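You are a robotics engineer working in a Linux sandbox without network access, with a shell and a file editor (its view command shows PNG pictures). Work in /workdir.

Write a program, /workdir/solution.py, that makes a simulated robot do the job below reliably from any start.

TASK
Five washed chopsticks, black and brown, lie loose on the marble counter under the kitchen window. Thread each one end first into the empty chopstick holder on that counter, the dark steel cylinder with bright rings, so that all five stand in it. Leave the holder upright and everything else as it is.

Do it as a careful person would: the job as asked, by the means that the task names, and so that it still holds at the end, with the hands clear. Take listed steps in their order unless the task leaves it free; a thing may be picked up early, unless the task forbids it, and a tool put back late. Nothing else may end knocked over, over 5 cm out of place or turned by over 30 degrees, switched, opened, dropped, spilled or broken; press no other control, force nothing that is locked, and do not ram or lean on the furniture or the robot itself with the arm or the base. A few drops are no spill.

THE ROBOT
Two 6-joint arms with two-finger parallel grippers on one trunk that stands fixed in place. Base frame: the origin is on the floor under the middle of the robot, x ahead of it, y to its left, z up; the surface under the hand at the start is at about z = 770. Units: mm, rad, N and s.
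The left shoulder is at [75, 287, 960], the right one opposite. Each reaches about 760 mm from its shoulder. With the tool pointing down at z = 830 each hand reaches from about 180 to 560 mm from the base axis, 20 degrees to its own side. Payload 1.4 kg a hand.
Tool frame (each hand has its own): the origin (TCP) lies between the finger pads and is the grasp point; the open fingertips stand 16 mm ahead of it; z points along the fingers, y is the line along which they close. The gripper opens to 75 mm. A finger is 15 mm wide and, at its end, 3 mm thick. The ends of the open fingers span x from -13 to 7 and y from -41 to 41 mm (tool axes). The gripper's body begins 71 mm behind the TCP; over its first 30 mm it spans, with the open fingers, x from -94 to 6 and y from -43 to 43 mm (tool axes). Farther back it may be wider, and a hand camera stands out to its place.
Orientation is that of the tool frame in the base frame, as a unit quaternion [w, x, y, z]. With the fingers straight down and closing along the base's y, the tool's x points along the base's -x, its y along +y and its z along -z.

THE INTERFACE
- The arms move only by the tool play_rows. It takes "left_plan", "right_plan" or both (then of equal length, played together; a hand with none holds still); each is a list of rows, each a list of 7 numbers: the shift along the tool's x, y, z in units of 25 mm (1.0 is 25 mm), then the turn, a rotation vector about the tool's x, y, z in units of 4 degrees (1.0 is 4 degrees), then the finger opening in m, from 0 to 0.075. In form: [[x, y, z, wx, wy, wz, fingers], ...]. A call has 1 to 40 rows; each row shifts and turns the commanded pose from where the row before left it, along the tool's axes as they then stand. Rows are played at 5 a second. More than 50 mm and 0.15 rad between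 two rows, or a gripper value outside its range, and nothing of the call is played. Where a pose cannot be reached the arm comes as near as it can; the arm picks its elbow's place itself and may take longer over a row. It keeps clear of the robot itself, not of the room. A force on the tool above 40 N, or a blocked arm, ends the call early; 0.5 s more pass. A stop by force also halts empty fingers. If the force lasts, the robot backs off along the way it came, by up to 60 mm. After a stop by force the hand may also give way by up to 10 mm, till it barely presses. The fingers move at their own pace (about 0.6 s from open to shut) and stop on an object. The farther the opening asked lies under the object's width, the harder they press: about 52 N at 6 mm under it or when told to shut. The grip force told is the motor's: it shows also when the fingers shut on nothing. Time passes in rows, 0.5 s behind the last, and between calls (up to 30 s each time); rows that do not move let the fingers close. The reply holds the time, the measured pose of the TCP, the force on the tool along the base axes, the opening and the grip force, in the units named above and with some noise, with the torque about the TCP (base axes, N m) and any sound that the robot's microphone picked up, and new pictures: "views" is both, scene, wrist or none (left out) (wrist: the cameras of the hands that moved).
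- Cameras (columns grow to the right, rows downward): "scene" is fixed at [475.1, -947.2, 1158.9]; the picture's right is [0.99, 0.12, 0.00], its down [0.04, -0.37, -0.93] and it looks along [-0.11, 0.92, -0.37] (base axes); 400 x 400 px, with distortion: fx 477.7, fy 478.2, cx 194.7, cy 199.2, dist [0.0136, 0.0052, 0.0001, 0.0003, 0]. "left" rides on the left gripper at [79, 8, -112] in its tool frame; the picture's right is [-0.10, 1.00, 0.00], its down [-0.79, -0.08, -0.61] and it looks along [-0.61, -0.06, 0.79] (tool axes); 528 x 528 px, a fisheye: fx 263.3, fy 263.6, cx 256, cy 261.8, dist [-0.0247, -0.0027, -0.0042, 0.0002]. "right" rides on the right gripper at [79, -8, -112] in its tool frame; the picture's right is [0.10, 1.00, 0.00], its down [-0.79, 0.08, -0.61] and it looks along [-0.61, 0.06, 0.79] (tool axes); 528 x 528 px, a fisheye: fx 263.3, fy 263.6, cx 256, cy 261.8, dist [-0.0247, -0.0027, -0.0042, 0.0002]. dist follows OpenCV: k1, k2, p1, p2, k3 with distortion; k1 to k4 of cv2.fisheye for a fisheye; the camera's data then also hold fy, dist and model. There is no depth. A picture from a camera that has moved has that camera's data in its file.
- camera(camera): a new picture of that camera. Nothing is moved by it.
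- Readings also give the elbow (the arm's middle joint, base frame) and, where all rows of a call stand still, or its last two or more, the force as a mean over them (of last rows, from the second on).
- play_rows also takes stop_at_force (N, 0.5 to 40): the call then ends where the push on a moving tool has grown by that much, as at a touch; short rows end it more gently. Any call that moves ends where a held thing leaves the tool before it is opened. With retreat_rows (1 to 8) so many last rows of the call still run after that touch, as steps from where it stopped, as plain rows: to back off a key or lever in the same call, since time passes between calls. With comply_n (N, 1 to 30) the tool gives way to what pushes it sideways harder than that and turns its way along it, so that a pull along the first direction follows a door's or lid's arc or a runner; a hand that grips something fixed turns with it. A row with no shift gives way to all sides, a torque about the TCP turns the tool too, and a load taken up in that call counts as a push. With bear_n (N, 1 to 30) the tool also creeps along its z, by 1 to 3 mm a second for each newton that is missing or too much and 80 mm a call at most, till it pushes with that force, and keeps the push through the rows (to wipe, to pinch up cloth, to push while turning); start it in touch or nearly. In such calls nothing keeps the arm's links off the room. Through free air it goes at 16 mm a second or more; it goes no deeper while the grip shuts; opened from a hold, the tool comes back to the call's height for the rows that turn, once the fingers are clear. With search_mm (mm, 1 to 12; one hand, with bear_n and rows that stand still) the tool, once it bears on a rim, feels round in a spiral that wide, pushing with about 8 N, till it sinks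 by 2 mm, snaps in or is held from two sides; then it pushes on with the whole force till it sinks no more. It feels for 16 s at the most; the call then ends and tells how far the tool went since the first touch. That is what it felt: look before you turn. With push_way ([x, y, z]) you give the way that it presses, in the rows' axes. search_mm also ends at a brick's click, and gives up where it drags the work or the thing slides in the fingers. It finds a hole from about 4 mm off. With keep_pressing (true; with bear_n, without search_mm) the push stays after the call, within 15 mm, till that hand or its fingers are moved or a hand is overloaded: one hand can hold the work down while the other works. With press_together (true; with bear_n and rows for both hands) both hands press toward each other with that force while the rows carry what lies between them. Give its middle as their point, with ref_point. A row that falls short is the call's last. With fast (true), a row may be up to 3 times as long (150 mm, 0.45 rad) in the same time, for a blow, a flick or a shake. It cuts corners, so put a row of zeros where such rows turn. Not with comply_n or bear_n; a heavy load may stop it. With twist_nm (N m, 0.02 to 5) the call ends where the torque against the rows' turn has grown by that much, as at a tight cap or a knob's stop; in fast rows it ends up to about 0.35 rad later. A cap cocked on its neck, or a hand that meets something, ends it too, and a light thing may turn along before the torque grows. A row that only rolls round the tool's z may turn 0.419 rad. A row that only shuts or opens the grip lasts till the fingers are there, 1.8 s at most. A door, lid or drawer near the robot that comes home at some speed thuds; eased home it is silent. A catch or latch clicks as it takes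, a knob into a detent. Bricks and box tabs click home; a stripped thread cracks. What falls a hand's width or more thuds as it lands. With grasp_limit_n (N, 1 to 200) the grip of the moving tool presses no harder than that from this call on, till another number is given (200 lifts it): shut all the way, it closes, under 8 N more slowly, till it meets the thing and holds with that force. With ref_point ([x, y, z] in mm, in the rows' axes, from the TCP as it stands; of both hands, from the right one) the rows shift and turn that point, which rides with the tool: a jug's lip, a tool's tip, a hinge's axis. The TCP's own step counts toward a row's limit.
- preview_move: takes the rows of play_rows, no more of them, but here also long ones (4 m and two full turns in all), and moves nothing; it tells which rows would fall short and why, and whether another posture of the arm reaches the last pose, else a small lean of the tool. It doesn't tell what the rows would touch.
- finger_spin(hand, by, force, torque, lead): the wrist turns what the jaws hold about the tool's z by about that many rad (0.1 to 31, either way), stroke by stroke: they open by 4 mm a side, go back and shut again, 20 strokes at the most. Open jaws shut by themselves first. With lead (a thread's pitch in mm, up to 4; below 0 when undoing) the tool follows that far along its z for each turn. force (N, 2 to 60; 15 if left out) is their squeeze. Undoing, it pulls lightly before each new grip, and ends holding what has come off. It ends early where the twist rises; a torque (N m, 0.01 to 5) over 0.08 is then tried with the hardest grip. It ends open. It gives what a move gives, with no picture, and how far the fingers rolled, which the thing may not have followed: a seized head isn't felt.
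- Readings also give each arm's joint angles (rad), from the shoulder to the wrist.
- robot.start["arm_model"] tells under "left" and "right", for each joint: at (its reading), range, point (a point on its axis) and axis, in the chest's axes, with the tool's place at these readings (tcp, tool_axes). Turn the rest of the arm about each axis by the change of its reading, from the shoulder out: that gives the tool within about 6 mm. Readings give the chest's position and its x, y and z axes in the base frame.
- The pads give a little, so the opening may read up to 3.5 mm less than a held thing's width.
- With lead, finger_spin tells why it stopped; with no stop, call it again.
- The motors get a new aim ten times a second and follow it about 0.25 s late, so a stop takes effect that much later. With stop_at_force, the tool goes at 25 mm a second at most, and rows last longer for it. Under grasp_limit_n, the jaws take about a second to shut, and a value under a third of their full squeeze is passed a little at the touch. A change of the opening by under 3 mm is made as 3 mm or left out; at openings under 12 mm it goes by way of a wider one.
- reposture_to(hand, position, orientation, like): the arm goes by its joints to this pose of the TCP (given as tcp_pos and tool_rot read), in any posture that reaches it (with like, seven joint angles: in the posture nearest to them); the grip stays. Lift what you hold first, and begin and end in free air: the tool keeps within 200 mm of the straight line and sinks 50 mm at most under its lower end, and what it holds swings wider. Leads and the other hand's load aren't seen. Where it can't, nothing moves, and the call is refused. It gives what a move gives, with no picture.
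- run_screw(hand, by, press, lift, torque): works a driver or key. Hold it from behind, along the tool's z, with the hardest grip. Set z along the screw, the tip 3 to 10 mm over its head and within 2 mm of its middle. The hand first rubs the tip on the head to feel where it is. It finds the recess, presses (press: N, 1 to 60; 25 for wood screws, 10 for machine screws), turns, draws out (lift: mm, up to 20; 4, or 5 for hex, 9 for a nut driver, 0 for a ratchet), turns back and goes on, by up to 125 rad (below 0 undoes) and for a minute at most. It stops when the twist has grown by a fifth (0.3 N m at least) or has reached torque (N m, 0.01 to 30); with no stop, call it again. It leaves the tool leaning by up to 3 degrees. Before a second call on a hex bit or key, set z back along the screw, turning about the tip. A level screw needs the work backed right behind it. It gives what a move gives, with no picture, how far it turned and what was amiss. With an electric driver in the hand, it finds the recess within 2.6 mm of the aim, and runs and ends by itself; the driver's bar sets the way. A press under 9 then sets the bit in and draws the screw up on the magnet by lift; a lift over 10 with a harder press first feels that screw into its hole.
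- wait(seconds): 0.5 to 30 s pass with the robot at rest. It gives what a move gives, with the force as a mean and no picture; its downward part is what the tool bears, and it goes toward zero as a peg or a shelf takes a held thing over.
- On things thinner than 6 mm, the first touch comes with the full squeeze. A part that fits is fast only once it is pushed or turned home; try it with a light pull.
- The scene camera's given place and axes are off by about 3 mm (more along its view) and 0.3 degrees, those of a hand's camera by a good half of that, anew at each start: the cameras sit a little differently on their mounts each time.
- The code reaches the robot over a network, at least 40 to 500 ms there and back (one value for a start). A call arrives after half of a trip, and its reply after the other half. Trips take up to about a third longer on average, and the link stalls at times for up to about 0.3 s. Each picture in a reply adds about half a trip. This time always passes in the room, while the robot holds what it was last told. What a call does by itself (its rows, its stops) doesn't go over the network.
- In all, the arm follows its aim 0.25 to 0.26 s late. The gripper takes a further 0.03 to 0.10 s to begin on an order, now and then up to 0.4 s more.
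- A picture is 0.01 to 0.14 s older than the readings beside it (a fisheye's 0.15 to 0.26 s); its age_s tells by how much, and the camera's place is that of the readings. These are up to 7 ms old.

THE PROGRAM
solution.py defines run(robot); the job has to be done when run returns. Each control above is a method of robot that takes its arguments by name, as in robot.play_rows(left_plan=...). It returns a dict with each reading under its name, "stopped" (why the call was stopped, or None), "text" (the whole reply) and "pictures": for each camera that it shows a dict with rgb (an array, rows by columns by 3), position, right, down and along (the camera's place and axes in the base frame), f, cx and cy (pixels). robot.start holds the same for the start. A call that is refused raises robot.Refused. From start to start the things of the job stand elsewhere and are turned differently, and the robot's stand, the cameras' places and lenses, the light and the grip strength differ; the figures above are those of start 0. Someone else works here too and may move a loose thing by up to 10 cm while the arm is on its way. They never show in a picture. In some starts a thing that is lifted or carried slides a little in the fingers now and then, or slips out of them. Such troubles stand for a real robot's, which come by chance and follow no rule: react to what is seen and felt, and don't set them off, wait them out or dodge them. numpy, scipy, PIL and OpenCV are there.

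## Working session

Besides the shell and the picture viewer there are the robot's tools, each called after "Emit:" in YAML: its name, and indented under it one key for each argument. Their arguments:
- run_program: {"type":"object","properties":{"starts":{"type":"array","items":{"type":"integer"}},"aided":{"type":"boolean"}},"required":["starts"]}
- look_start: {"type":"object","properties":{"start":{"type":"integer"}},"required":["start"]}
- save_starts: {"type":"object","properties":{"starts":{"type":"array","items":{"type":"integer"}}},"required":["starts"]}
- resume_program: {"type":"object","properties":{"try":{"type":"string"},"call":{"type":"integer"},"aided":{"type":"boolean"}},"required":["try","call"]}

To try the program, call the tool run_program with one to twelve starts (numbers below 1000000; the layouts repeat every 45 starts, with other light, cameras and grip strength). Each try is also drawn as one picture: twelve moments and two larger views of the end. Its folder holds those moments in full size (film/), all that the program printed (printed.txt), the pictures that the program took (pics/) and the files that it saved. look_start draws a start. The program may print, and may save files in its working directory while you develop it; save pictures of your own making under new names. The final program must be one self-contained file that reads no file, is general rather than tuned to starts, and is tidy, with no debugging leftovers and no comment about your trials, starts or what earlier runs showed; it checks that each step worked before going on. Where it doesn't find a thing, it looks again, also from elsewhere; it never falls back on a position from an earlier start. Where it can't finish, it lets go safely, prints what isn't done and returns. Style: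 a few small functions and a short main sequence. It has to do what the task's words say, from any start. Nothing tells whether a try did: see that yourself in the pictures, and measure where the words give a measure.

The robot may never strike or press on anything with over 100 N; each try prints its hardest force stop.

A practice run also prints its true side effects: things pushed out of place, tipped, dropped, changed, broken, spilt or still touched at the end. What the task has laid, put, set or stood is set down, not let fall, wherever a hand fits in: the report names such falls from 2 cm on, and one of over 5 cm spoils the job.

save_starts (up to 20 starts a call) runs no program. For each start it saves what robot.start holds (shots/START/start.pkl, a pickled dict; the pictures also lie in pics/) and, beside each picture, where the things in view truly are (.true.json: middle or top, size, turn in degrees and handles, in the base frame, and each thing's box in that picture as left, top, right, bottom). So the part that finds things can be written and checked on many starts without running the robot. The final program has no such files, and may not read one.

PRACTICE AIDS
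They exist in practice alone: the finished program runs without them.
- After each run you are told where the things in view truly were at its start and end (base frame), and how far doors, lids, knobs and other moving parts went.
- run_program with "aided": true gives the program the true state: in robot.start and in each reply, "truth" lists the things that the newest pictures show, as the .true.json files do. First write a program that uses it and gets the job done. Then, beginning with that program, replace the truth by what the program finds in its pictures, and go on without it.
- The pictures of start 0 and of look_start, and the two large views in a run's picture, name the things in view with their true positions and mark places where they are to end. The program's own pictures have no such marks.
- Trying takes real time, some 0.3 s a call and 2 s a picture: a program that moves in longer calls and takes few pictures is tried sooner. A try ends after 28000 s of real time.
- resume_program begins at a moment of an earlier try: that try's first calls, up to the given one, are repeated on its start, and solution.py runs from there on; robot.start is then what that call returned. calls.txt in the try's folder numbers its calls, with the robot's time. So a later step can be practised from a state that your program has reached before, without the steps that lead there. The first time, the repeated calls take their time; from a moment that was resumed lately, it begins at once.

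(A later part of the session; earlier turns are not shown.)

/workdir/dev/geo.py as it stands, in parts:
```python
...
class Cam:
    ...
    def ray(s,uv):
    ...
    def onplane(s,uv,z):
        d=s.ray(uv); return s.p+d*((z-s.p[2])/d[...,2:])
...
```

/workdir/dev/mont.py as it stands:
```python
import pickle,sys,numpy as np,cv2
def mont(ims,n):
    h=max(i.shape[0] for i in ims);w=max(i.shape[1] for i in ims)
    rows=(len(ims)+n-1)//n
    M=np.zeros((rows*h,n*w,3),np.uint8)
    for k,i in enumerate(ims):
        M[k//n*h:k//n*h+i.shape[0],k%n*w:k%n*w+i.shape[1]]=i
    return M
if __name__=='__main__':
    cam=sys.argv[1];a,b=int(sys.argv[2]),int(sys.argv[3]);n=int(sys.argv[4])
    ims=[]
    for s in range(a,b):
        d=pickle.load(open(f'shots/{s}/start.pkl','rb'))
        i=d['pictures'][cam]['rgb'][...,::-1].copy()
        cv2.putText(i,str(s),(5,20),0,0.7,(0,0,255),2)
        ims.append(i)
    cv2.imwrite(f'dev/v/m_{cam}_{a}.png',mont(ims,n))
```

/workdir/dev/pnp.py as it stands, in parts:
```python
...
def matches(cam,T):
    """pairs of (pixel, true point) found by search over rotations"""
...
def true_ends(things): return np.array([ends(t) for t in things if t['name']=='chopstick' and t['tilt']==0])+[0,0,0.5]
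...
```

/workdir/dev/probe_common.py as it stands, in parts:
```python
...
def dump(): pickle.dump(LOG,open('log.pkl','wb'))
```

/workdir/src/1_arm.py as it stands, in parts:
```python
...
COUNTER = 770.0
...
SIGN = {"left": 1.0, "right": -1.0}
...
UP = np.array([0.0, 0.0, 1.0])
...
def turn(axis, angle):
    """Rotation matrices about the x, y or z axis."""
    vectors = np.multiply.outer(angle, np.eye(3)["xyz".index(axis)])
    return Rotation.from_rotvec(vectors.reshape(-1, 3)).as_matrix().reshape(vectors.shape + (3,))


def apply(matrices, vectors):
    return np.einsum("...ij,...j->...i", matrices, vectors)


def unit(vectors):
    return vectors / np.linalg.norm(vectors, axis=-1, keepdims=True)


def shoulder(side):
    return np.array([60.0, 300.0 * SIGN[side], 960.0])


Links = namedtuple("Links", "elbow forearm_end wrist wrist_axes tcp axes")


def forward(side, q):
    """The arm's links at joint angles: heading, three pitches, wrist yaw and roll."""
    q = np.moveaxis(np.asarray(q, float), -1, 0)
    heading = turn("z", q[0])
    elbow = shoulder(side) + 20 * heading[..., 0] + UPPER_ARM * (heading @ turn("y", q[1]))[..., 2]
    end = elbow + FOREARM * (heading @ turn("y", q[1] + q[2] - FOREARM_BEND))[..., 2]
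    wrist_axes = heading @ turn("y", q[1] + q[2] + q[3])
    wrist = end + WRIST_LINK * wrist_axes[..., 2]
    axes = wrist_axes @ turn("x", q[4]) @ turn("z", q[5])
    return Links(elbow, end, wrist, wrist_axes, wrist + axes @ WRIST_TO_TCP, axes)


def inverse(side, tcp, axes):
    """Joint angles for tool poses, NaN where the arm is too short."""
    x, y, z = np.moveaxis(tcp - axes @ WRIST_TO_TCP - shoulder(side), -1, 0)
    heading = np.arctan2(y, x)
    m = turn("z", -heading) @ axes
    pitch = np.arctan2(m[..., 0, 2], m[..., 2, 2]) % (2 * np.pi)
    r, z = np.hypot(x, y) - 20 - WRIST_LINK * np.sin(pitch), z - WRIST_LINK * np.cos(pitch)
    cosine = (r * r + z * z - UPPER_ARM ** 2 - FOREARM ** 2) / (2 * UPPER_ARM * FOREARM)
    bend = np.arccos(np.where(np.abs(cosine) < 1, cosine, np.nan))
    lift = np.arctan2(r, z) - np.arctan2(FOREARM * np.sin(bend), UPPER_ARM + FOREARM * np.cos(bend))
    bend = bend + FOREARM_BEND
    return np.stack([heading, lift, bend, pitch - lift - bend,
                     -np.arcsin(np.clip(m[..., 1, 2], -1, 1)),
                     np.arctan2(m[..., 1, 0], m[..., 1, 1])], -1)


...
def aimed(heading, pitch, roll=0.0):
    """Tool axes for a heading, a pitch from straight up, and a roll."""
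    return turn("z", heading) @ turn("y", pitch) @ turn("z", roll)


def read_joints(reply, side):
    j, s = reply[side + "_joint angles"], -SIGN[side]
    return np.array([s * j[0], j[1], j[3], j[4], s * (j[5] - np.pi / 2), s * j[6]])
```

```bash
cd /workdir; cat > src/2_see.py <<'E'


# ---------------------------------------------------------------- pictures

CELL, CORNER = 1.5, np.array([180.0, -660.0])
GRID = CORNER + CELL * np.stack(np.mgrid[:480, :880], -1)


def at_height(xy, z):
    xy = np.asarray(xy, float)
    return xy @ np.eye(3)[:2] + np.multiply.outer(z, UP)


def sideways(direction):
    return direction[..., ::-1] * [-1, 1]


def interpolate(image, cells, outside=0.0):
    return ndimage.map_coordinates(image, np.moveaxis(cells, -1, 0), order=1, cval=outside)


class View:
    """A hand camera's picture, placed by the joint readings and the arm's known error."""

    def __init__(self, side, reply, error):
        self.side, self.lens = side, reply["pictures"][side]
        self.q = read_joints(reply, side)
        hand = forward(side, self.q)
        self.mount = (self.lens["position"] - hand.tcp) @ hand.axes
        self.mount_axes = hand.axes.T @ np.column_stack([self.lens[k] for k in ("right", "down", "along")])
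        self.place(error)
        self.rgb = self.lens["rgb"].astype(np.float32)
        self.hide_gripper(reply[side + "_gripper_width"])

    def pose(self, error):
        hand = forward(self.side, self.q + error)
        return hand.tcp + hand.axes @ self.mount, hand.axes @ self.mount_axes

    def place(self, error):
        self.position, self.axes = self.pose(error)

    def pixels(self, rays):
        """Row and column at which rays, given in the camera's axes, meet the fisheye picture."""
        lens = self.lens
        off_axis = np.hypot(rays[..., 0], rays[..., 1]) + 1e-9
        angle = np.minimum(np.arctan2(off_axis, rays[..., 2]), 1.4)
        scale = angle * np.polyval([*lens["dist"][::-1], 1], angle ** 2) / off_axis
        return rays[..., 1::-1] * scale[..., None] * [lens["fy"], lens["f"]] + [lens["cy"], lens["cx"]]

    def project(self, points):
        return self.pixels((points - self.position) @ self.axes)

    def outline(self, pixels):
        mask = np.zeros(self.rgb.shape[:2], np.uint8)
        cv2.fillConvexPoly(mask, cv2.convexHull(pixels[:, ::-1].astype(np.int32)), 1)
        return cv2.dilate(mask, np.ones((7, 7), np.uint8)) > 0

    def hide_gripper(self, opening):
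        """Blank out the hand itself and the dark corners outside the lens."""
        finger = np.array([[7, 0, 17], [7, 5, 17], [-13, 0, 17], [7, 30, -48], [7, 30, -66],
                           [7, 0, -66], [-70, 0, -52]]) + [0, opening / 2, 0]
        body = np.array(list(product((7, -94), (-50, 0, 50), (-55, -250))))
        for part in (finger, finger * [1, -1, 1], body):
            self.rgb[self.outline(self.pixels((part - self.mount) @ self.mount_axes))] = np.nan
        rows, columns = np.indices(self.rgb.shape[:2])
        self.rgb[np.hypot(rows - self.lens["cy"], columns - self.lens["cx"]) > 1.03 * self.lens["f"]] = np.nan

    def top_view(self, z, image=None):
        """The picture laid out on the level plane at height z, black where nothing is seen."""
        rows, columns = np.moveaxis(np.float32(self.project(at_height(GRID, z))), -1, 0)
        image = self.rgb if image is None else image
        return np.nan_to_num(cv2.remap(image, columns, rows, cv2.INTER_CUBIC))


# ---------------------------------------------------------------- calibration

ERROR_SPREAD = np.radians([1.0, 1.0, 1.5, 2.0, 2.5, 2.5])
JOINT_PLAY = np.radians([0.15, 0.2, 0.25, 0.5, 0.5, 0.4])


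def marble_features(view):
    grey = view.top_view(COUNTER).mean(-1)
    pattern = np.clip(128 + 500 * (grey / (cv2.GaussianBlur(grey, (0, 0), 10) + 1) - 1), 0, 255)
    bright = ndimage.uniform_filter(grey, 9) > 0.4 * np.percentile(grey, 99)
    near = np.linalg.norm(GRID - view.position[:2], axis=-1) < 2 * (view.position[2] - COUNTER)
    usable = ndimage.minimum_filter(bright & near, 11)
    spots, looks = cv2.SIFT_create(1500, contrastThreshold=0.02).detectAndCompute(np.uint8(pattern), np.uint8(usable))
    return CORNER + CELL * np.array([s.pt[::-1] for s in spots]).reshape(-1, 2), looks


def shared_spots(first, second):
    """Up to 30 spots of the marble as each of two views places them, or None."""
    if min(len(first[0]), len(second[0])) < 15:
        return None
    close = np.uint8(np.linalg.norm(first[0][:, None] - second[0], axis=-1) < 150)
    pairs = [(m[0].queryIdx, m[0].trainIdx) for m in cv2.BFMatcher().knnMatch(first[1], second[1], 2, close)
             if len(m) == 2 and m[0].distance < 0.8 * m[1].distance]
    if len(pairs) < 15:
        return None
    a, b = (features[0][index] for features, index in zip((first, second), np.array(pairs).T))
    agreeing = np.flatnonzero(cv2.findHomography(a, b, cv2.RANSAC, 2.5)[1])
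    chosen = agreeing[::len(agreeing) // 30 + 1]
    return (a[chosen], b[chosen]) if len(agreeing) >= 15 else None


def calibrate(views):
    """Each arm's joint errors, such that all views agree on where the marble's spots lie."""
    features = [marble_features(view) for view in views]
    links = []
    for i, j in combinations(range(len(views)), 2):
        spots = shared_spots(features[i], features[j])
        if spots:
            rays = [unit((at_height(xy, COUNTER) - views[k].position) @ views[k].axes) for xy, k in zip(spots, (i, j))]
            links.append((i, j, *rays))

    def errors(x):
        arms = dict(zip(SIGN, x[:12].reshape(2, 6) * ERROR_SPREAD))
        return arms, [arms[v.side] + play * JOINT_PLAY for v, play in zip(views, x[12:].reshape(-1, 6))]

    def misfit(x, softness):
        poses = [view.pose(error) for view, error in zip(views, errors(x)[1])]
        parts = [x]
        for i, j, seen_i, seen_j in links:
            rays = seen_i @ poses[i][1].T
            spots = poses[i][0] + rays * (COUNTER - poses[i][0][2]) / rays[:, 2:]
            miss = (unit((spots - poses[j][0]) @ poses[j][1]) - seen_j) / 0.004
            parts.append((miss / np.sqrt(1 + (miss ** 2).sum(1, keepdims=True) / softness ** 2)).ravel())
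        return np.concatenate(parts)

    x = np.zeros(12 + 6 * len(views))
    for softness in (40, 8, 2):
        x = least_squares(misfit, x, args=(softness,), max_nfev=12).x
    for view, error in zip(views, errors(x)[1]):
        view.place(error)
    note('cal', links=[(i, j, len(a)) for i, j, a, _ in links], x=x)
    return errors(x)[0]
E
cat > dev/lib.py <<'E'
import sys,pickle,glob,os,time,numpy as np,cv2
sys.path.insert(0,'/workdir/dev')
from mont import mont
np.set_printoptions(suppress=True,linewidth=220,precision=2)
NOTES=[]
def note(tag,**k): NOTES.append((tag,k))
for f in sorted(glob.glob('/workdir/src/*.py')): exec(compile(open(f).read(),f,'exec'))
def load(run,pics=True):
    L=pickle.load(open(f'/workdir/runs/{run}/log.pkl','rb'))
    if pics:
        for k,l in enumerate(L):
            for c,p in l['r']['pictures'].items():
                f=f'/workdir/runs/{run}/pics/{k:03d}_{c}.png'
                p['rgb']=cv2.imread(f)[...,::-1]
    return L
def true_sticks(things):
    o=[]
    for t in things:
        if t['name']=='chopstick':
            a=np.radians(t['yaw']); d=np.array([np.cos(a),np.sin(a)])*120; o.append([t['centre'][:2]-d,t['centre'][:2]+d])
    return np.array(o)
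def true_holder(things):
    for t in things:
        if t['name']=='chopstick holder': return np.array(t.get('top',t.get('centre'))[:2])
def u8(im): return np.clip(np.nan_to_num(im),0,255).astype(np.uint8)[...,::-1].copy()
E
cat > /tmp/a.py <<'E'
exec(open('dev/lib.py').read())
import geo,pnp
out={}
for s in [2,4,5,7,12,17,21,26]:
    L=load(f'006_start{s}'); V=[View(c,l['r'],np.zeros(6)) for l in L for c in l['r']['pictures'] if c!='scene']
    t=time.time(); E=calibrate(V); t=time.time()-t
    print(s,'%.1fs'%t,len(NOTES[-1][1]['links']),np.degrees(E['left']),np.degrees(E['right']))
    T=pnp.true_ends(L[0]['r']['truth']); rows=[]
    for v in V:
        def cam(v):
            c=geo.Cam(v.lens); c.p=v.position; c.R=v.axes; return c
        own=cam(v); v.place(E[v.side]); c=cam(v); b=pnp.matches(c,T)
        if b is None or len(b[1])<6: continue
        d=b[3]; h=forward(v.side,v.q+E[v.side]); tcp=c.p+d[3:]+Rotation.from_rotvec(d[:3]).apply(h.tcp-c.p)
        rows.append(np.r_[np.degrees(d[:3]),tcp-h.tcp,np.abs(own.onplane(b[1],773.5)-b[2]).max()])
    rows=np.array(rows); print('    rms',np.sqrt((rows**2).mean(0)),'max',np.abs(rows).max(0))
    out[s]=E
pickle.dump(out,open('dev/E.pkl','wb'))
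L=load('005_start0'); W=[View('right',l['r'],np.zeros(6)) for l in L if 'right' in l['r']['pictures']]
ims=[]
for v in [V[0],V[-1],W[2]]:
    m=np.isnan(v.rgb[...,0]); im=v.lens['rgb'].copy(); im[m,0]=150; ims.append(im[...,::-1])
cv2.imwrite('dev/v/a.png',cv2.resize(mont(ims,3),None,fx=.8,fy=.8,interpolation=cv2.INTER_AREA))
E
python3 /tmp/a.py
```

```text
[ WARN:0@0.436] global loadsave.cpp:275 findDecoder imread_('/workdir/runs/006_start2/pics/004_left.png'): can't open/read file: check file path/integrity
Traceback (most recent call last):
  File "/tmp/a.py", line 5, in <module>
    L=load(f'006_start{s}'); V=[View(c,l['r'],np.zeros(6)) for l in L for c in l['r']['pictures'] if c!='scene']
  File "<string>", line 14, in load
TypeError: 'NoneType' object is not subscriptable
```

View /workdir/dev/v/a.png

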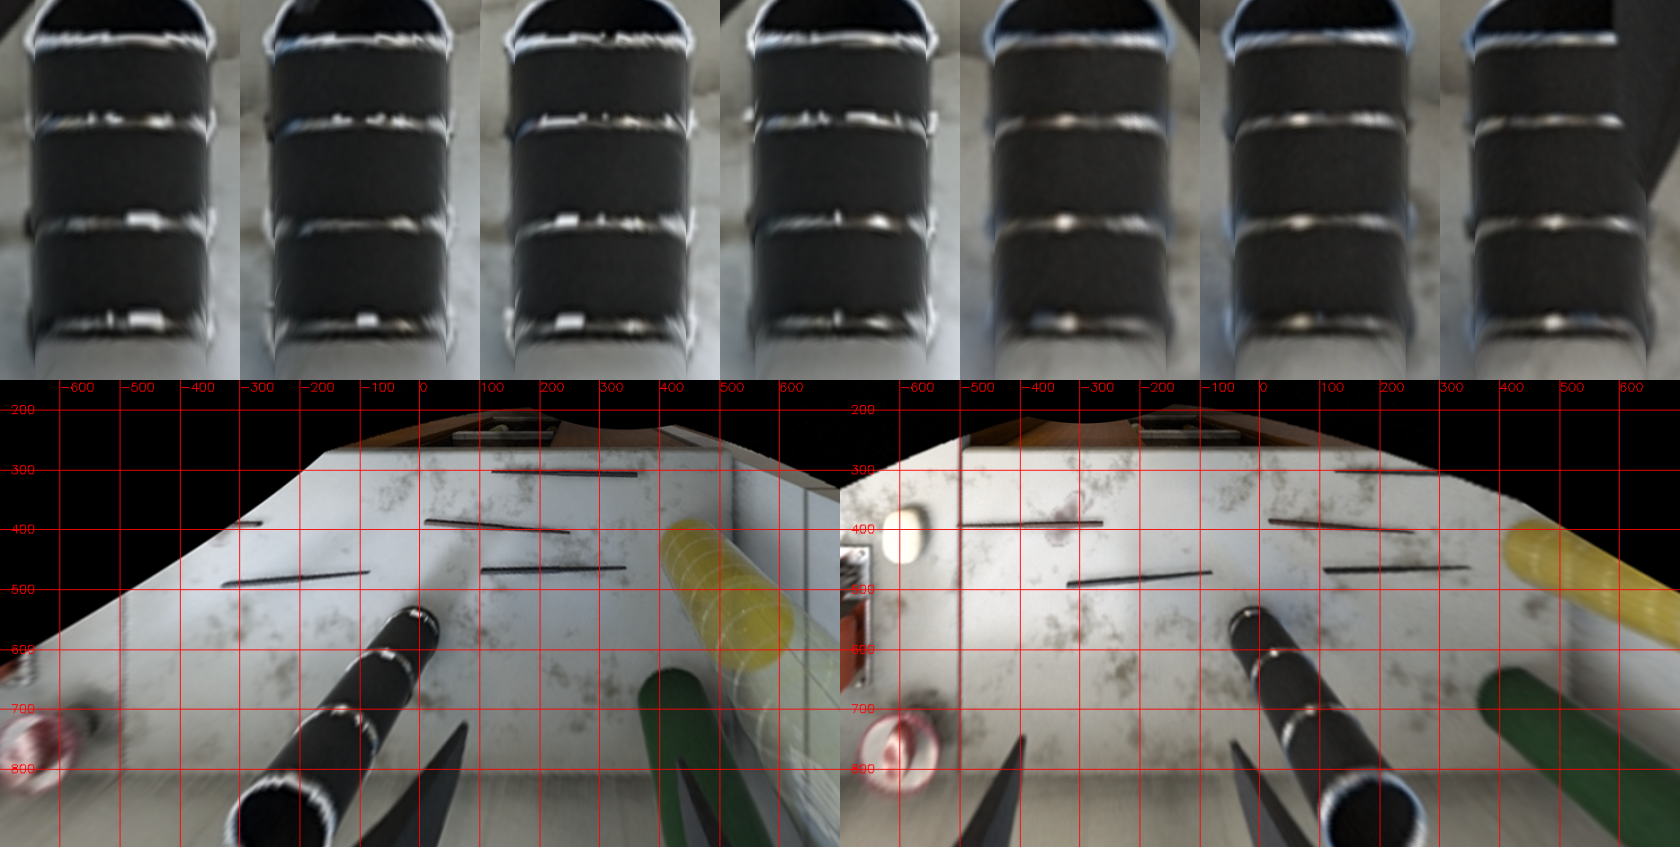

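```bash
cd /workdir; ls runs/006_start2/pics | grep png | tr '\n' ' '; cat runs/006_start2/calls.txt | tr '\n' ';'; echo; ls runs/005_start0/pics | grep png | tr '\n' ' '; df -h /workdir | tail -1; du -sh runs
```

```text
000_left.png 000_right.png 000_scene.png 003_left.png 005_left.png 007_left.png 008_left.png 010_right.png 011_right.png 013_right.png 014_right.png 1 1.9 s play_rows;2 4.5 s play_rows;3 8.2 s play_rows;4 13.6 s play_rows;5 17.6 s play_rows;6 20.3 s play_rows;7 24.2 s play_rows;8 29.5 s play_rows;9 33.5 s play_rows;10 36.2 s play_rows;
000_left.png 000_right.png 000_scene.png 005_right.png 005_scene.png 013_right.png 013_scene.png 014_right.png 014_scene.png 018_right.png 018_scene.png 019_left.png 021_right.png 021_scene.png 024_right.png 024_scene.png 027_right.png 027_scene.png 028_right.png 028_scene.png 033_right.png 033_scene.png 041_right.png 041_scene.png 042_right.png 042_scene.png 046_right.png 046_scene.png 047_left.png 049_right.png 049_scene.png 052_right.png 052_scene.png 055_right.png 055_scene.png 056_right.png 056_scene.png /dev/vda        252G  1.6G   80G   2% /
172M	runs
```

```bash
cd /workdir; python3 - <<'E'
s=open('dev/lib.py').read()
s=s.replace("""        for k,l in enumerate(L):
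            for c,p in l['r']['pictures'].items():
                f=f'/workdir/runs/{run}/pics/{k:03d}_{c}.png'
                p['rgb']=cv2.imread(f)[...,::-1]
""","""        F={c:iter(sorted(glob.glob(f'/workdir/runs/{run}/pics/*_{c}.png'),key=lambda f:int(os.path.basename(f).split('_')[0]))) for c in('left','right','scene')}
        for k,l in enumerate(L):
            for c,p in l['r']['pictures'].items():
                if 'rgb' not in p: p['rgb']=cv2.imread(next(F[c]))[...,::-1]
""")
open('dev/lib.py','w').write(s)
E
python3 /tmp/a.py
```

```text
2 3.7s 42 [1.73 0.23 0.05 1.57 0.77 0.15] [ 0.59 -0.43  0.21 -1.47 -0.92  2.43]
    rms [ 1.19  0.57  1.5   9.74  6.64 11.65 19.13] max [ 2.62  0.77  2.74 18.72  9.51 25.4  35.08]
4 3.8s 38 [-0.71  0.2  -0.66  0.09 -1.8  -3.09] [ 0.54 -0.27  0.18 -0.36  2.14  3.88]
    rms [0.22 0.32 0.24 2.06 2.85 1.5  6.32] max [0.35 0.54 0.34 3.28 4.8  2.36 7.48]
5 3.7s 40 [-1.93 -0.66  0.15  0.27 -0.45  1.84] [-1.49  0.18  0.29  4.3   0.11 -1.57]
    rms [ 0.41  0.31  1.72  7.81  9.35  1.24 22.01] max [ 0.59  0.57  1.93 12.16 12.87  1.63 22.42]
7 3.4s 38 [-0.79  0.33 -1.67 -0.47 -1.84 -4.15] [ 0.44 -0.32 -0.68 -0.59  1.85 -1.94]
    rms [ 0.82  0.78  0.32  4.19  5.71  7.04 11.7 ] max [ 1.77  1.27  0.56  5.36  7.25 15.56 13.23]
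12 3.9s 44 [ 1.74  0.19 -0.52  3.26 -1.4   6.05] [ 2.13 -0.58  0.06 -1.91 -0.55  2.44]
    rms [ 0.48  0.69  1.92 10.01 14.25  1.17 28.27] max [ 0.88  1.2   2.12 12.68 19.78  1.64 28.85]
17 4.5s 39 [ 0.11 -0.    0.88 -1.26  2.23 -0.08] [ 0.37 -0.81  1.58  0.14  2.9   1.66]
    rms [ 1.6   1.05  1.16  6.46  4.85 10.07 12.05] max [ 2.78  1.69  1.53 11.02  7.12 18.76 15.45]
21 3.8s 43 [-1.03 -0.13  0.28 -0.69 -0.26  1.61] [-0.25 -0.49  0.9   1.71  0.64  0.01]
    rms [ 1.33  0.63  1.29  5.5   7.86  7.9  13.78] max [ 2.63  1.03  1.39  9.65 13.83 15.09 14.07]
26 4.2s 40 [ 1.04 -0.62  0.39 -1.94 -1.09  0.44] [ 2.61  0.18 -1.52 -5.82  2.2   0.69]
    rms [ 0.53  0.89  1.92 15.91 10.97  2.46 31.21] max [ 0.95  1.64  2.06 24.44 14.12  3.95 35.73]
```

View /workdir/dev/v/a.png

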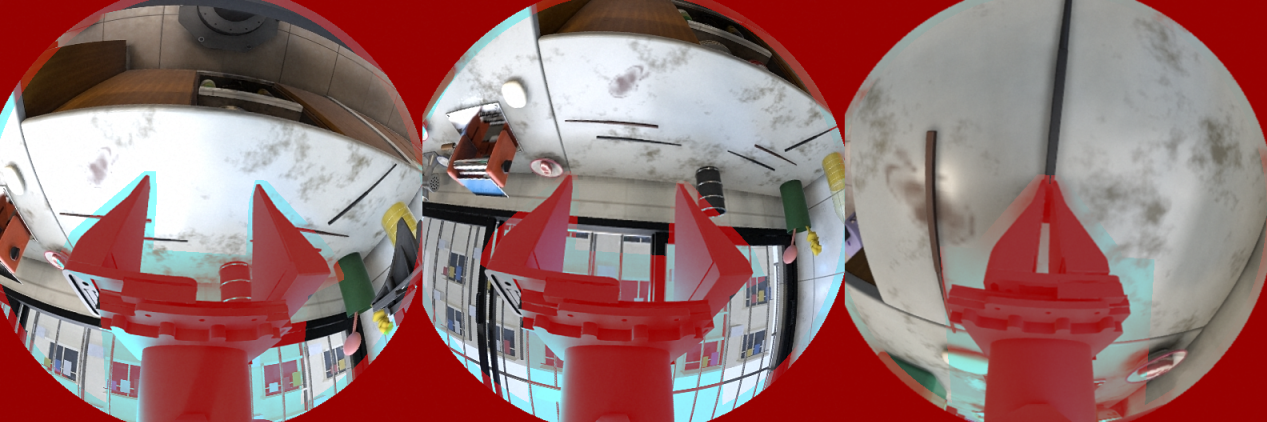

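```bash
cd /workdir; cat > dev/truecal.py <<'E'
exec(open('dev/lib.py').read())
import geo,pnp
out=[]
for run in [f'006_start{s}' for s in [2,4,5,7,12,17,21,26]]+['003_start0','003_start3']:
    L=load(run); V=[View(c,l['r'],np.zeros(6)) for l in L for c in l['r']['pictures'] if c!='scene']
    T=pnp.true_ends(L[0]['r']['truth'])
    F=[marble_features(v) for v in V]; links=[]
    for i,j in combinations(range(len(V)),2):
        sp=shared_spots(F[i],F[j])
        if sp: links.append((i,j,*[unit((at_height(xy,COUNTER)-V[k].position)@V[k].axes) for xy,k in zip(sp,(i,j))]))
    A=[]
    for k,v in enumerate(V):
        c=geo.Cam(v.lens); b=pnp.matches(c,T)
        if b is not None and len(b[1])>=6: A.append((k,c.ray(b[1])@c.R,b[2]))
    used=sorted({k for l in links for k in l[:2]})
    def poses(x): return [(v.position+d[3:]*10,Rotation.from_rotvec(d[:3]*.05).as_matrix()@v.axes) for v,d in zip(V,x.reshape(-1,6))]
    def parts(x):
        P=poses(x); o=[]
        for i,j,a,b in links:
            r=a@P[i][1].T; s=P[i][0]+r*(COUNTER-P[i][0][2])/r[:,2:]; o.append((unit((s-P[j][0])@P[j][1])-b)/.004)
        for k,r,X in A: o.append((unit((X-P[k][0])@P[k][1])-r)/.002)
        return o
    x=np.zeros(6*len(V))
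    for so in(40,8,2):
        def f(x):
            m=np.concatenate(parts(x)); return np.r_[x*.5,(m/np.sqrt(1+(m**2).sum(1,keepdims=True)/so**2)).ravel()]
        x=least_squares(f,x,max_nfev=15).x
    med=[np.median(np.linalg.norm(p,axis=1)) for p in parts(x)]
    print(run,'links',len(links),'bad',[(l[0],l[1],len(l[2]),round(m,1)) for l,m in zip(links,med) if m>1.3],'median %.2f'%np.median(med))
    for k,(p,R) in enumerate(poses(x)):
        if sum(k in l[:2] for l in links)>=3:
            v=V[k]; ax=R@v.mount_axes.T; out.append(dict(run=run,side=v.side,q=v.q,axes=ax,tcp=p-ax@v.mount,k=k))
pickle.dump(out,open('dev/true.pkl','wb'))
E
python3 dev/truecal.py; cat > /tmp/b.py <<'E'
exec(open('dev/lib.py').read())
D=pickle.load(open('dev/true.pkl','rb'))
for key in sorted({(o['run'],o['side']) for o in D}):
    O=[o for o in D if (o['run'],o['side'])==key]; side=key[1]; q=np.array([o['q'] for o in O]); P=np.array([o['tcp'] for o in O]); R=np.array([o['axes'] for o in O])
    def res(x):
        h=forward(side,q+x[:6]/57.3); return np.c_[(h.tcp+h.axes@x[6:9]-P),Rotation.from_matrix(h.axes@R.transpose(0,2,1)).as_rotvec(degrees=True)*5]
    x=least_squares(lambda x:np.r_[res(x).ravel(),x[6:]*1.5,x[:6]/3],np.zeros(9)).x
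    r=res(x); print(key[0][4:],side[0],len(O),x[:6],'res',np.sqrt((r**2).mean(0))/[1,1,1,5,5,5],'raw tcp',(P-forward(side,q).tcp).mean(0).round())
E
python3 /tmp/b.py
```

```text
006_start2 links 42 bad [] median 0.28
006_start4 links 38 bad [(2, 6, 15, np.float64(23.5))] median 0.35
006_start5 links 40 bad [] median 0.33
006_start7 links 38 bad [] median 0.30
006_start12 links 44 bad [] median 0.31
006_start17 links 39 bad [(2, 6, 15, np.float64(20.5))] median 0.33
006_start21 links 43 bad [] median 0.27
006_start26 links 40 bad [] median 0.41
003_start0 links 248 bad [(2, 20, 16, np.float64(21.7)), (2, 25, 17, np.float64(30.0)), (5, 26, 20, np.float64(15.2))] median 0.31
003_start3 links 253 bad [(7, 21, 18, np.float64(31.2))] median 0.39
start0 l 13 [-2.02  0.03  0.45 -0.92 -4.57  1.82] res [1.43 1.61 0.78 0.4  0.19 0.26] raw tcp [ 1. -1. -0.]
start0 r 13 [-0.29 -0.79  0.78 -0.66 -0.79  0.26] res [1.31 0.8  1.38 0.15 0.17 0.15] raw tcp [-3.  0.  2.]
start3 l 13 [-0.16 -0.56  0.76 -0.77 -0.5  -1.83] res [1.37 0.69 0.94 0.3  0.14 0.24] raw tcp [-2. -1.  1.]
start3 r 13 [ 0.98 -2.87  2.61 -3.34  1.43  2.97] res [2.74 2.13 4.76 0.22 0.26 0.19] raw tcp [-3.  4.  8.]
start12 l 5 [-0.34  2.92 -3.1   3.12 -1.38  5.88] res [2.3  2.89 2.12 0.18 0.23 0.17] raw tcp [ 3.  4. -2.]
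start12 r 5 [-0.04 -2.2   2.1  -2.27 -0.6   2.19] res [0.9  1.05 2.13 0.16 0.21 0.16] raw tcp [-2.  3.  3.]
start17 l 5 [ 1.05 -0.41  1.05 -0.92  2.28  0.1 ] res [1.26 0.85 0.75 0.23 0.25 0.15] raw tcp [-1.  0. -3.]
start17 r 5 [0.86 0.43 0.06 0.34 2.81 1.43] res [0.81 2.02 0.88 0.14 0.17 0.18] raw tcp [-1. -2. -3.]
start2 l 5 [ 0.54  1.47 -1.34  1.75  0.7  -0.13] res [0.91 1.37 0.67 0.22 0.2  0.19] raw tcp [-1.  1. -2.]
start2 r 5 [-0.46 -1.61  1.43 -1.52 -0.83  2.33] res [1.11 1.22 2.06 0.23 0.37 0.19] raw tcp [-1.  0.  3.]
start21 l 5 [-0.28 -0.53  0.66 -0.65 -0.35  1.17] res [1.16 0.73 1.08 0.22 0.15 0.18] raw tcp [-1.  0.  0.]
start21 r 5 [-0.29  1.51 -1.56  2.14  0.34 -1.14] res [1.54 2.01 1.43 0.33 0.26 0.2 ] raw tcp [-2. -3. -2.]
start26 l 5 [-1.09 -1.92  1.78 -1.79 -1.05  0.24] res [1.39 0.89 2.74 0.44 0.27 0.21] raw tcp [-4. -4.  2.]
start26 r 5 [ 2.35 -5.77  5.46 -6.78  2.75  2.18] res [2.6  4.56 5.43 0.31 0.24 0.2 ] raw tcp [-2.  8. 10.]
start4 l 5 [-0.63 -0.43  0.44 -0.37 -1.78 -3.04] res [1.46 0.56 1.45 0.28 0.17 0.19] raw tcp [-1. -0.  1.]
start4 r 5 [ 0.96 -0.51  0.71 -0.58  2.27  4.3 ] res [0.81 1.13 0.97 0.18 0.19 0.15] raw tcp [-2.  2. -0.]
start5 l 5 [-0.34 -0.35  0.23 -0.09 -0.42  1.64] res [1.01 0.93 1.05 0.23 0.16 0.16] raw tcp [-2. -0.  1.]
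start5 r 5 [-0.96  3.81 -3.42  4.35 -0.19 -2.74] res [2.7  4.23 3.47 0.36 0.34 0.19] raw tcp [ 2. -6. -6.]
start7 l 5 [-0.78 -1.56  0.88 -1.08 -1.93 -4.45] res [0.95 0.84 2.09 0.3  0.12 0.19] raw tcp [-1. -1.  5.]
start7 r 5 [ 1.28 -1.14  0.59 -0.96  1.96 -1.46] res [0.9  1.57 1.53 0.23 0.22 0.16] raw tcp [-1.  2.  4.]
```

```bash
cd /workdir; cat > /tmp/b.py <<'E'
exec(open('dev/lib.py').read())
D=pickle.load(open('dev/true.pkl','rb'))
def model(name,side,q,x):
    d=x[:6]/57.3
    if name=='joint': h=forward(side,q+d); return h.tcp+h.axes@x[6:9],h.axes
    if name=='split':
        h=forward(side,q+d); g=forward(side,q+d*[1,1,1,0,0,0]); return g.tcp+h.axes@x[6:9],h.axes
    if name=='comp':
        h=forward(side,q+d*[0,0,0,1,1,1]); h0=forward(side,q); 
        J=np.stack([(forward(side,q+e*1e-4).tcp-h0.tcp)/1e-4 for e in np.eye(6)[:3]],-1)
        c=np.linalg.solve(J,(h0.tcp-h.tcp)[...,None])[...,0]
        h=forward(side,q+d+np.c_[c,c*0]); return h.tcp+h.axes@x[6:9],h.axes
    if name=='both':
        h=forward(side,q+d); g=forward(side,q+d*[1,1,1,0,0,0]+np.r_[0,0,0,x[9:12]]/57.3); return g.tcp+h.axes@x[6:9],h.axes
tot={}
for key in sorted({(o['run'],o['side']) for o in D}):
    O=[o for o in D if (o['run'],o['side'])==key]; side=key[1]; q=np.array([o['q'] for o in O]); P=np.array([o['tcp'] for o in O]); R=np.array([o['axes'] for o in O])
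    for name in('joint','split','comp','both'):
        def res(x):
            p,a=model(name,side,q,x); return np.c_[p-P,Rotation.from_matrix(a@R.transpose(0,2,1)).as_rotvec(degrees=True)*5]
        x=least_squares(lambda x:np.r_[res(x).ravel(),x[6:9]*1.5,x[:6]/3,x[9:]/3],np.zeros(12)).x
        r=res(x); tot.setdefault(name,[]).append(r)
        if key in(('003_start3','right'),('006_start26','right'),('003_start0','left'),('006_start5','right')): print(key[0][4:],side[0],name,x,'res',np.sqrt((r**2).mean(0))/[1,1,1,5,5,5])
    if key in(('003_start3','right'),):
        h=forward(side,q)
        print(np.c_[np.degrees(q).round(),apply(turn('z',-q[:,0]),P-h.tcp).round(),apply(turn('z',-q[:,0]),Rotation.from_matrix(R@h.axes.transpose(0,2,1)).as_rotvec(degrees=True)).round(1)])
for n,r in tot.items(): print(n,np.sqrt((np.concatenate(r)**2).mean(0))/[1,1,1,5,5,5])
E
python3 /tmp/b.py
```

```text
start0 l joint [-2.02  0.03  0.45 -0.92 -4.57  1.82 -0.34 -2.2  -0.98  0.    0.    0.  ] res [1.43 1.61 0.78 0.4  0.19 0.26]
start0 l split [-0.38  0.34 -0.22 -0.7  -4.07  3.2  -1.35  0.96  0.02  0.    0.    0.  ] res [2.16 1.86 1.83 0.27 0.29 0.28]
start0 l comp [ 0.04  0.26 -0.13 -0.77 -4.59  1.43 -1.34 -0.49 -0.15  0.    0.    0.  ] res [1.98 2.37 1.8  0.55 0.41 0.61]
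start0 l both [-1.36  0.03  0.37 -0.9  -4.43  2.38 -0.69  0.02 -0.76 -0.77 -2.78 -0.46] res [1.5  1.06 1.02 0.23 0.17 0.21]
start3 r joint [ 0.98 -2.87  2.61 -3.34  1.43  2.97 -0.09  1.26 -2.23  0.    0.    0.  ] res [2.74 2.13 4.76 0.22 0.26 0.19]
start3 r split [ 0.53 -1.07 -0.08 -2.63  1.28  2.59 -1.63  2.5  -1.18  0.    0.    0.  ] res [2.82 2.46 4.2  0.15 0.17 0.14]
start3 r comp [ 0.44 -1.43 -0.09 -2.79  1.29  2.84 -0.96  2.84  0.25  0.    0.    0.  ] res [3.09 2.43 4.21 0.27 0.61 0.27]
start3 r both [ 0.66 -1.61  0.91 -3.06  1.34  2.69 -1.36  0.17 -2.08 -1.18  0.57  4.3 ] res [2.49 2.24 4.16 0.17 0.17 0.15]
[[ 43.   15.   91.   75.    0.   43.    6.    7.    1.   -1.4  -3.8  -2.1]
 [ 14.  -21.  108.   65.    6.   12.   -1.    3.    9.    0.3  -4.2  -2.4]
 [ 17.  -12.  106.   47.   -2.   -2.   -4.    3.   11.    0.8  -3.8  -2.5]
 [ 41.   -9.  110.   49.    5.   10.    1.    8.   10.    0.3  -4.   -2.3]
 [ 15.   27.   77.   75.    0.   14.    3.    4.    1.   -1.2  -3.9  -2. ]
 [ 10.   20.   88.   72.    0.   79.    2.    0.    3.   -1.4  -3.6  -1.9]
 [ 23.   21.   87.   72.    0.  -67.   -1.    6.    4.   -1.   -3.9  -2.3]
 [ 14.   36.   74.   67.  -14.  -76.   -2.    4.    5.   -0.7  -3.   -2.1]
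 [ 20.    8.  114.   64.   13.  111.    4.    1.    4.   -1.4  -4.2  -2.1]
 [ 31.  -27.  128.   20.    1.    1.   -7.    6.   14.    1.6  -3.8  -2. ]
 [ 32.  -14.  125.   -1.    2.    1.   -9.    7.   15.    1.9  -3.7  -1.6]
 [ 31.   44.   32.   54.    1.    1.   -8.   11.   15.    1.1  -4.2  -2. ]
 [ 15.  -21.  108.   64.    7.   12.   -1.    4.    9.    0.4  -4.3  -2.1]]
start26 r joint [ 2.35 -5.77  5.46 -6.78  2.75  2.18 -1.35  0.93 -0.81  0.    0.    0.  ] res [2.6  4.56 5.43 0.31 0.24 0.2 ]
start26 r split [ 1.28 -1.49 -0.59 -5.22  2.34  1.22 -2.8   1.31  1.21  0.    0.    0.  ] res [1.65 4.64 5.7  0.15 0.16 0.16]
start26 r comp [ 1.18 -1.85 -0.64 -5.93  2.7   2.2  -2.5   1.6   1.98  0.    0.    0.  ] res [1.75 4.62 5.63 0.12 0.84 0.18]
start26 r both [ 1.99 -3.18  1.94 -6.04  2.62  1.84 -2.34  0.04 -0.1  -2.73  2.1   4.4 ] res [1.74 4.41 4.8  0.25 0.16 0.19]
start5 r joint [-0.96  3.81 -3.42  4.35 -0.19 -2.74 -0.02  0.59  0.11  0.    0.    0.  ] res [2.7  4.23 3.47 0.36 0.34 0.19]
start5 r split [-0.98  0.89  0.53  3.43 -0.22 -2.77  1.09 -0.72 -0.92  0.    0.    0.  ] res [2.24 4.37 3.14 0.35 0.34 0.18]
start5 r comp [-0.97  1.09  0.64  3.49 -0.13 -2.58  0.77 -0.71 -2.16  0.    0.    0.  ] res [2.28 4.39 3.12 0.38 0.81 0.13]
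start5 r both [-0.68  2.03 -1.15  3.99 -0.16 -2.48  0.74 -0.07 -0.13  1.83  0.67 -0.78] res [2.3  4.36 2.82 0.31 0.31 0.18]
joint [1.63 1.83 2.35 0.27 0.22 0.2 ]
split [1.77 1.89 2.27 0.25 0.21 0.19]
comp [1.8  1.94 2.26 0.3  0.39 0.3 ]
both [1.52 1.72 1.97 0.22 0.19 0.18]
```

```bash
cd /workdir; cat > /tmp/b.py <<'E'
exec(open('dev/lib.py').read())
D=pickle.load(open('dev/true.pkl','rb'))
def model(name,side,q,x):
    d=x[:6]/57.3;h=forward(side,q+d)
    if name=='base': return h.tcp+h.axes@x[6:9]+x[9:12],h.axes
    if name=='link1': return h.tcp+h.axes@x[6:9]+turn('z',q[:,0])@x[9:12],h.axes
    if name=='link3': return h.tcp+h.axes@x[6:9]+turn('z',q[:,0])@turn('y',q[:,1]+q[:,2])@x[9:12],h.axes
tot={};X=[]
for key in sorted({(o['run'],o['side']) for o in D}):
    O=[o for o in D if (o['run'],o['side'])==key]; side=key[1]; q=np.array([o['q'] for o in O]); P=np.array([o['tcp'] for o in O]); R=np.array([o['axes'] for o in O])
    for name in('base','link1','link3'):
        def res(x):
            p,a=model(name,side,q,x); return np.c_[p-P,Rotation.from_matrix(a@R.transpose(0,2,1)).as_rotvec(degrees=True)*5]
        x=least_squares(lambda x:np.r_[res(x).ravel(),x[6:9]*1.,x[:3]*3,x[3:6]/3,x[9:]/15],np.zeros(12)).x
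        r=res(x); tot.setdefault(name,[]).append(r)
        if name=='base':
            print(key[0][4:],side[0],x,'res',np.sqrt((r**2).mean(0))/[1,1,1,5,5,5]); X.append((side,x))
for n,r in tot.items(): print(n,np.sqrt((np.concatenate(r)**2).mean(0))/[1,1,1,5,5,5])
for side in SIGN:
    A=np.array([x for s,x in X if s==side]); c=np.linalg.lstsq(A[:,3:6],A[:,9:12],rcond=None)[0]; print(side,c*57.3,(A[:,3:6]@c-A[:,9:12]).std(0))
E
python3 /tmp/b.py
```

```text
start0 l [-1.21 -0.34 -0.01 -0.14 -4.38  2.5  -1.28 -1.76 -1.67 -0.83 -6.26 -4.79] res [0.5  1.12 0.71 0.2  0.19 0.21]
start0 r [-0.2  -0.2  -0.19 -0.32 -0.77  0.33  1.33  1.35 -3.79 -2.32 -1.81 -2.68] res [0.52 0.79 0.65 0.18 0.15 0.15]
start3 l [ 0.08 -0.25 -0.25 -0.11 -0.45 -1.62  1.45 -0.55 -3.05 -2.02 -1.25 -4.31] res [0.76 0.88 0.73 0.25 0.13 0.23]
start3 r [  0.43  -0.43  -0.36  -2.98   1.24   2.51  -1.31   0.52  -2.72 -13.87  -1.55  -3.13] res [0.98 0.98 0.42 0.15 0.17 0.13]
start12 l [-0.01  0.02 -0.1   3.08 -1.38  6.18 -0.34  0.39 -1.24 12.37 -7.08 -2.13] res [1.   0.56 0.83 0.15 0.25 0.17]
start12 r [-0.14 -0.18 -0.15 -2.1  -0.64  2.1   1.57  1.04 -0.81 -8.85 -2.58 -0.87] res [0.43 0.7  0.62 0.17 0.19 0.16]
start17 l [ 0.86 -0.02 -0.12 -0.17  2.21 -0.08  0.62  1.   -0.31 -1.45  0.95 -3.64] res [0.67 0.33 0.52 0.27 0.25 0.15]
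start17 r [ 0.46 -0.28 -0.08  1.18  2.73  1.06  2.72  0.58 -0.92  3.77  3.57 -4.32] res [0.5  0.94 0.5  0.15 0.2  0.17]
start2 l [ 0.43  0.15 -0.05  1.79  0.65 -0.22  0.04  0.25 -1.1   6.08 -1.62 -1.19] res [0.68 0.73 0.99 0.22 0.2  0.2 ]
start2 r [ 0.03 -0.2  -0.14 -1.4  -0.74  2.77  0.33  0.55 -0.81 -5.11 -5.67 -0.6 ] res [0.57 0.74 0.92 0.16 0.33 0.17]
start21 l [ 0.15  0.01 -0.11 -0.45 -0.25  1.57  0.35  0.69 -0.81 -3.15 -2.18 -1.37] res [0.72 0.35 0.69 0.19 0.16 0.17]
start21 r [ 0.32 -0.12 -0.17  2.42  0.46 -0.58  2.38  2.08 -1.    9.34 -1.54 -2.49] res [0.63 0.76 0.86 0.29 0.22 0.18]
start26 l [-0.02 -0.01 -0.26 -1.76 -0.76  1.22  2.58 -1.81 -1.3  -9.94 -3.45 -0.73] res [0.84 0.89 1.54 0.27 0.19 0.18]
start26 r [  0.41  -0.23  -0.18  -6.92   2.01   0.47  -1.12   0.86  -0.49 -29.34   1.39   0.62] res [0.7  0.57 0.73 0.21 0.21 0.15]
start4 l [-0.56 -0.09 -0.17 -0.12 -1.74 -2.97  0.39 -0.86 -1.39 -1.29  0.57 -1.88] res [1.18 0.72 1.2  0.28 0.17 0.19]
start4 r [ 0.32 -0.1  -0.1  -0.21  2.12  3.71  0.92  1.02 -1.04 -2.48  3.03 -2.22] res [0.56 0.53 0.74 0.14 0.21 0.16]
start5 l [ 0.07 -0.07 -0.26  0.08 -0.34  2.03  1.14 -0.84 -1.32 -1.6  -2.13 -1.77] res [0.84 0.64 0.81 0.15 0.15 0.15]
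start5 r [-0.06 -0.12  0.02  4.96 -0.01 -1.89  0.04  1.4  -0.68 20.79  1.25 -4.82] res [0.68 0.73 0.88 0.27 0.24 0.17]
start7 l [-0.25 -0.04 -0.22 -1.58 -1.77 -3.96  0.02  0.01 -1.24 -8.19 -0.48  1.55] res [1.02 0.48 0.8  0.26 0.12 0.18]
start7 r [ 0.4  -0.18 -0.25 -1.15  1.72 -2.28  0.5   1.48 -1.44 -5.86  3.37 -0.2 ] res [0.77 0.8  0.84 0.21 0.21 0.15]
base [0.74 0.8  0.79 0.21 0.19 0.18]
link1 [1.05 1.73 0.8  0.21 0.19 0.18]
link3 [1.34 1.69 1.66 0.21 0.19 0.18]
left [[255.73  -6.69 -12.17]
 [ 10.    62.29  30.29]
 [ -4.47 -40.61 -11.  ]] [0.78 0.89 1.83]
right [[237.26   9.43 -30.68]
 [-28.25  92.14 -54.12]
 [ -5.6  -34.73 -28.86]] [0.55 1.32 1.37]
```

```bash
cd /workdir; python3 - <<'E'
s=open('src/1_arm.py').read()
s=s.replace('''def shoulder(side):
    return np.array([60.0, 300.0 * SIGN[side], 960.0])


Links =''','''Build = namedtuple("Build", "shoulder offsets")
Links =''')
s=s.replace('''def forward(side, q):
    """The arm's links at joint angles: heading, three pitches, wrist yaw and roll."""
    q = np.moveaxis(np.asarray(q, float), -1, 0)
''','''def nominal(side):
    """The arm as its readings have it; calibration gives the true shoulder and joint offsets."""
    return Build(np.array([60.0, 300.0 * SIGN[side], 960.0]), np.zeros(6))


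def forward(build, q):
    """The arm's links at joint readings: heading, three pitches, wrist yaw and roll."""
    q = np.moveaxis(q + build.offsets, -1, 0)
''')
s=s.replace('elbow = shoulder(side) +','elbow = build.shoulder +')
s=s.replace('''def inverse(side, tcp, axes):
    """Joint angles for''','''def inverse(build, tcp, axes):
    """Joint readings for''')
s=s.replace('WRIST_TO_TCP - shoulder(side)','WRIST_TO_TCP - build.shoulder')
s=s.replace('np.arctan2(m[..., 1, 0], m[..., 1, 1])], -1)','np.arctan2(m[..., 1, 0], m[..., 1, 1])], -1) - build.offsets')
open('src/1_arm.py','w').write(s)
s=open('src/2_see.py').read()
s=s.replace('''by the joint readings and the arm's known error."""

    def __init__(self, side, reply, error):''','''by the joint readings and the arm's build."""

    def __init__(self, side, reply, build):''')
s=s.replace('hand = forward(side, self.q)','hand = forward(nominal(side), self.q)')
s=s.replace('self.place(error)\n','self.position, self.axes = self.pose(build)\n',1)
s=s.replace('''    def pose(self, error):
        hand = forward(self.side, self.q + error)''','''    def pose(self, build):
        hand = forward(build, self.q)''')
s=s.replace('''    def place(self, error):
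        self.position, self.axes = self.pose(error)

''','')
s=s.replace('''ERROR_SPREAD = np.radians([1.0, 1.0, 1.5, 2.0, 2.5, 2.5])
JOINT_PLAY = np.radians([0.15, 0.2, 0.25, 0.5, 0.5, 0.4])
''','''OFFSET_SPREAD = np.radians([0.5, 0.25, 0.25, 3.0, 2.5, 3.0])
JOINT_PLAY = np.radians([0.1, 0.1, 0.15, 0.3, 0.3, 0.3])
FINGERTIP_SPREAD = 2.5
''')
a=s.index('def calibrate(')
s=s[:a]+'''def trial_build(side, x):
    """A build from nine standard scores. Pointing down, the fingertips lie close to their reading."""
    read = nominal(side)
    q = inverse(read, read.shoulder + [330, -40 * SIGN[side], -120], aimed(0.0, np.pi))
    offsets = x[:6] * OFFSET_SPREAD
    drift = forward(Build(read.shoulder, offsets), q).tcp - forward(read, q).tcp
    return Build(read.shoulder - drift + x[6:] * FINGERTIP_SPREAD, offsets)


def calibrate(views):
    """Each arm's true build, such that all views agree on where the marble's spots lie."""
    features = [marble_features(view) for view in views]
    links = []
    for i, j in combinations(range(len(views)), 2):
        spots = shared_spots(features[i], features[j])
        if spots:
            rays = [unit((at_height(xy, COUNTER) - views[k].position) @ views[k].axes) for xy, k in zip(spots, (i, j))]
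            links.append((i, j, *rays))

    def builds_and_poses(x):
        builds = {side: trial_build(side, part) for side, part in zip(SIGN, x[:18].reshape(2, 9))}
        return builds, [view.pose(Build(builds[view.side].shoulder, builds[view.side].offsets + play * JOINT_PLAY))
                        for view, play in zip(views, x[18:].reshape(-1, 6))]

    def misfit(x, softness):
        poses, parts = builds_and_poses(x)[1], [x]
        for i, j, seen_i, seen_j in links:
            rays = seen_i @ poses[i][1].T
            spots = poses[i][0] + rays * (COUNTER - poses[i][0][2]) / rays[:, 2:]
            miss = (unit((spots - poses[j][0]) @ poses[j][1]) - seen_j) / 0.004
            parts.append((miss / np.sqrt(1 + (miss ** 2).sum(1, keepdims=True) / softness ** 2)).ravel())
        return np.concatenate(parts)

    x = np.zeros(18 + 6 * len(views))
    for softness in (30, 8, 2):
        x = least_squares(misfit, x, args=(softness,), max_nfev=12).x
    builds, poses = builds_and_poses(x)
    for view, pose in zip(views, poses):
        view.position, view.axes = pose
    note('cal', links=[(i, j, len(a)) for i, j, a, _ in links], x=x)
    return builds
'''
s=s.replace('if len(agreeing) >= 15 else','if len(agreeing) >= 18 else')
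open('src/2_see.py','w').write(s)
E
cat > /tmp/a.py <<'E'
exec(open('dev/lib.py').read())
D=pickle.load(open('dev/true.pkl','rb')); out={}
for s in [2,4,5,7,12,17,21,26]:
    run=f'006_start{s}';L=load(run); V=[View(c,l['r'],nominal(c)) for l in L for c in l['r']['pictures'] if c!='scene']
    t=time.time(); E=calibrate(V); t=time.time()-t; rows=[]
    for o in D:
        if o['run']==run:
            h=forward(E[o['side']],o['q']); rows.append(np.r_[Rotation.from_matrix(h.axes@o['axes'].T).as_rotvec(degrees=True),h.tcp-o['tcp']])
    rows=np.array(rows); print(s,'%.1fs'%t,'rms',np.sqrt((rows**2).mean(0)),'max',np.abs(rows).max(0), np.abs(NOTES[-1][1]['x']).max().round(1))
    out[s]=({k:tuple(b) for k,b in E.items()},[(v.position,v.axes) for v in V])
pickle.dump(out,open('dev/E.pkl','wb'))
E
python3 /tmp/a.py
```

```text
2 4.8s rms [0.21 0.29 0.36 1.25 0.91 1.39] max [0.4  0.48 0.57 1.79 1.5  2.52] 1.3
4 5.2s rms [0.23 0.2  0.19 1.74 1.44 1.22] max [0.47 0.34 0.37 4.03 2.36 1.74] 1.8
5 5.3s rms [0.22 0.2  0.17 1.38 1.67 1.31] max [0.41 0.35 0.35 2.58 3.31 1.81] 1.6
7 4.3s rms [0.23 0.19 0.21 1.59 1.24 1.61] max [0.34 0.3  0.43 3.01 2.32 2.3 ] 1.6
12 5.0s rms [0.18 0.23 0.17 1.15 2.89 1.38] max [0.37 0.4  0.29 2.25 3.83 2.02] 2.2
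17 5.0s rms [0.2  0.22 0.57 2.3  2.25 2.1 ] max [0.37 0.33 0.81 3.77 5.17 3.  ] 1.9
21 5.1s rms [0.24 0.2  0.32 1.79 2.63 2.97] max [0.36 0.37 0.57 3.06 6.65 4.9 ] 1.7
26 5.6s rms [0.29 0.2  0.33 1.65 2.03 2.3 ] max [0.61 0.28 0.55 2.95 5.05 4.22] 2.4
```

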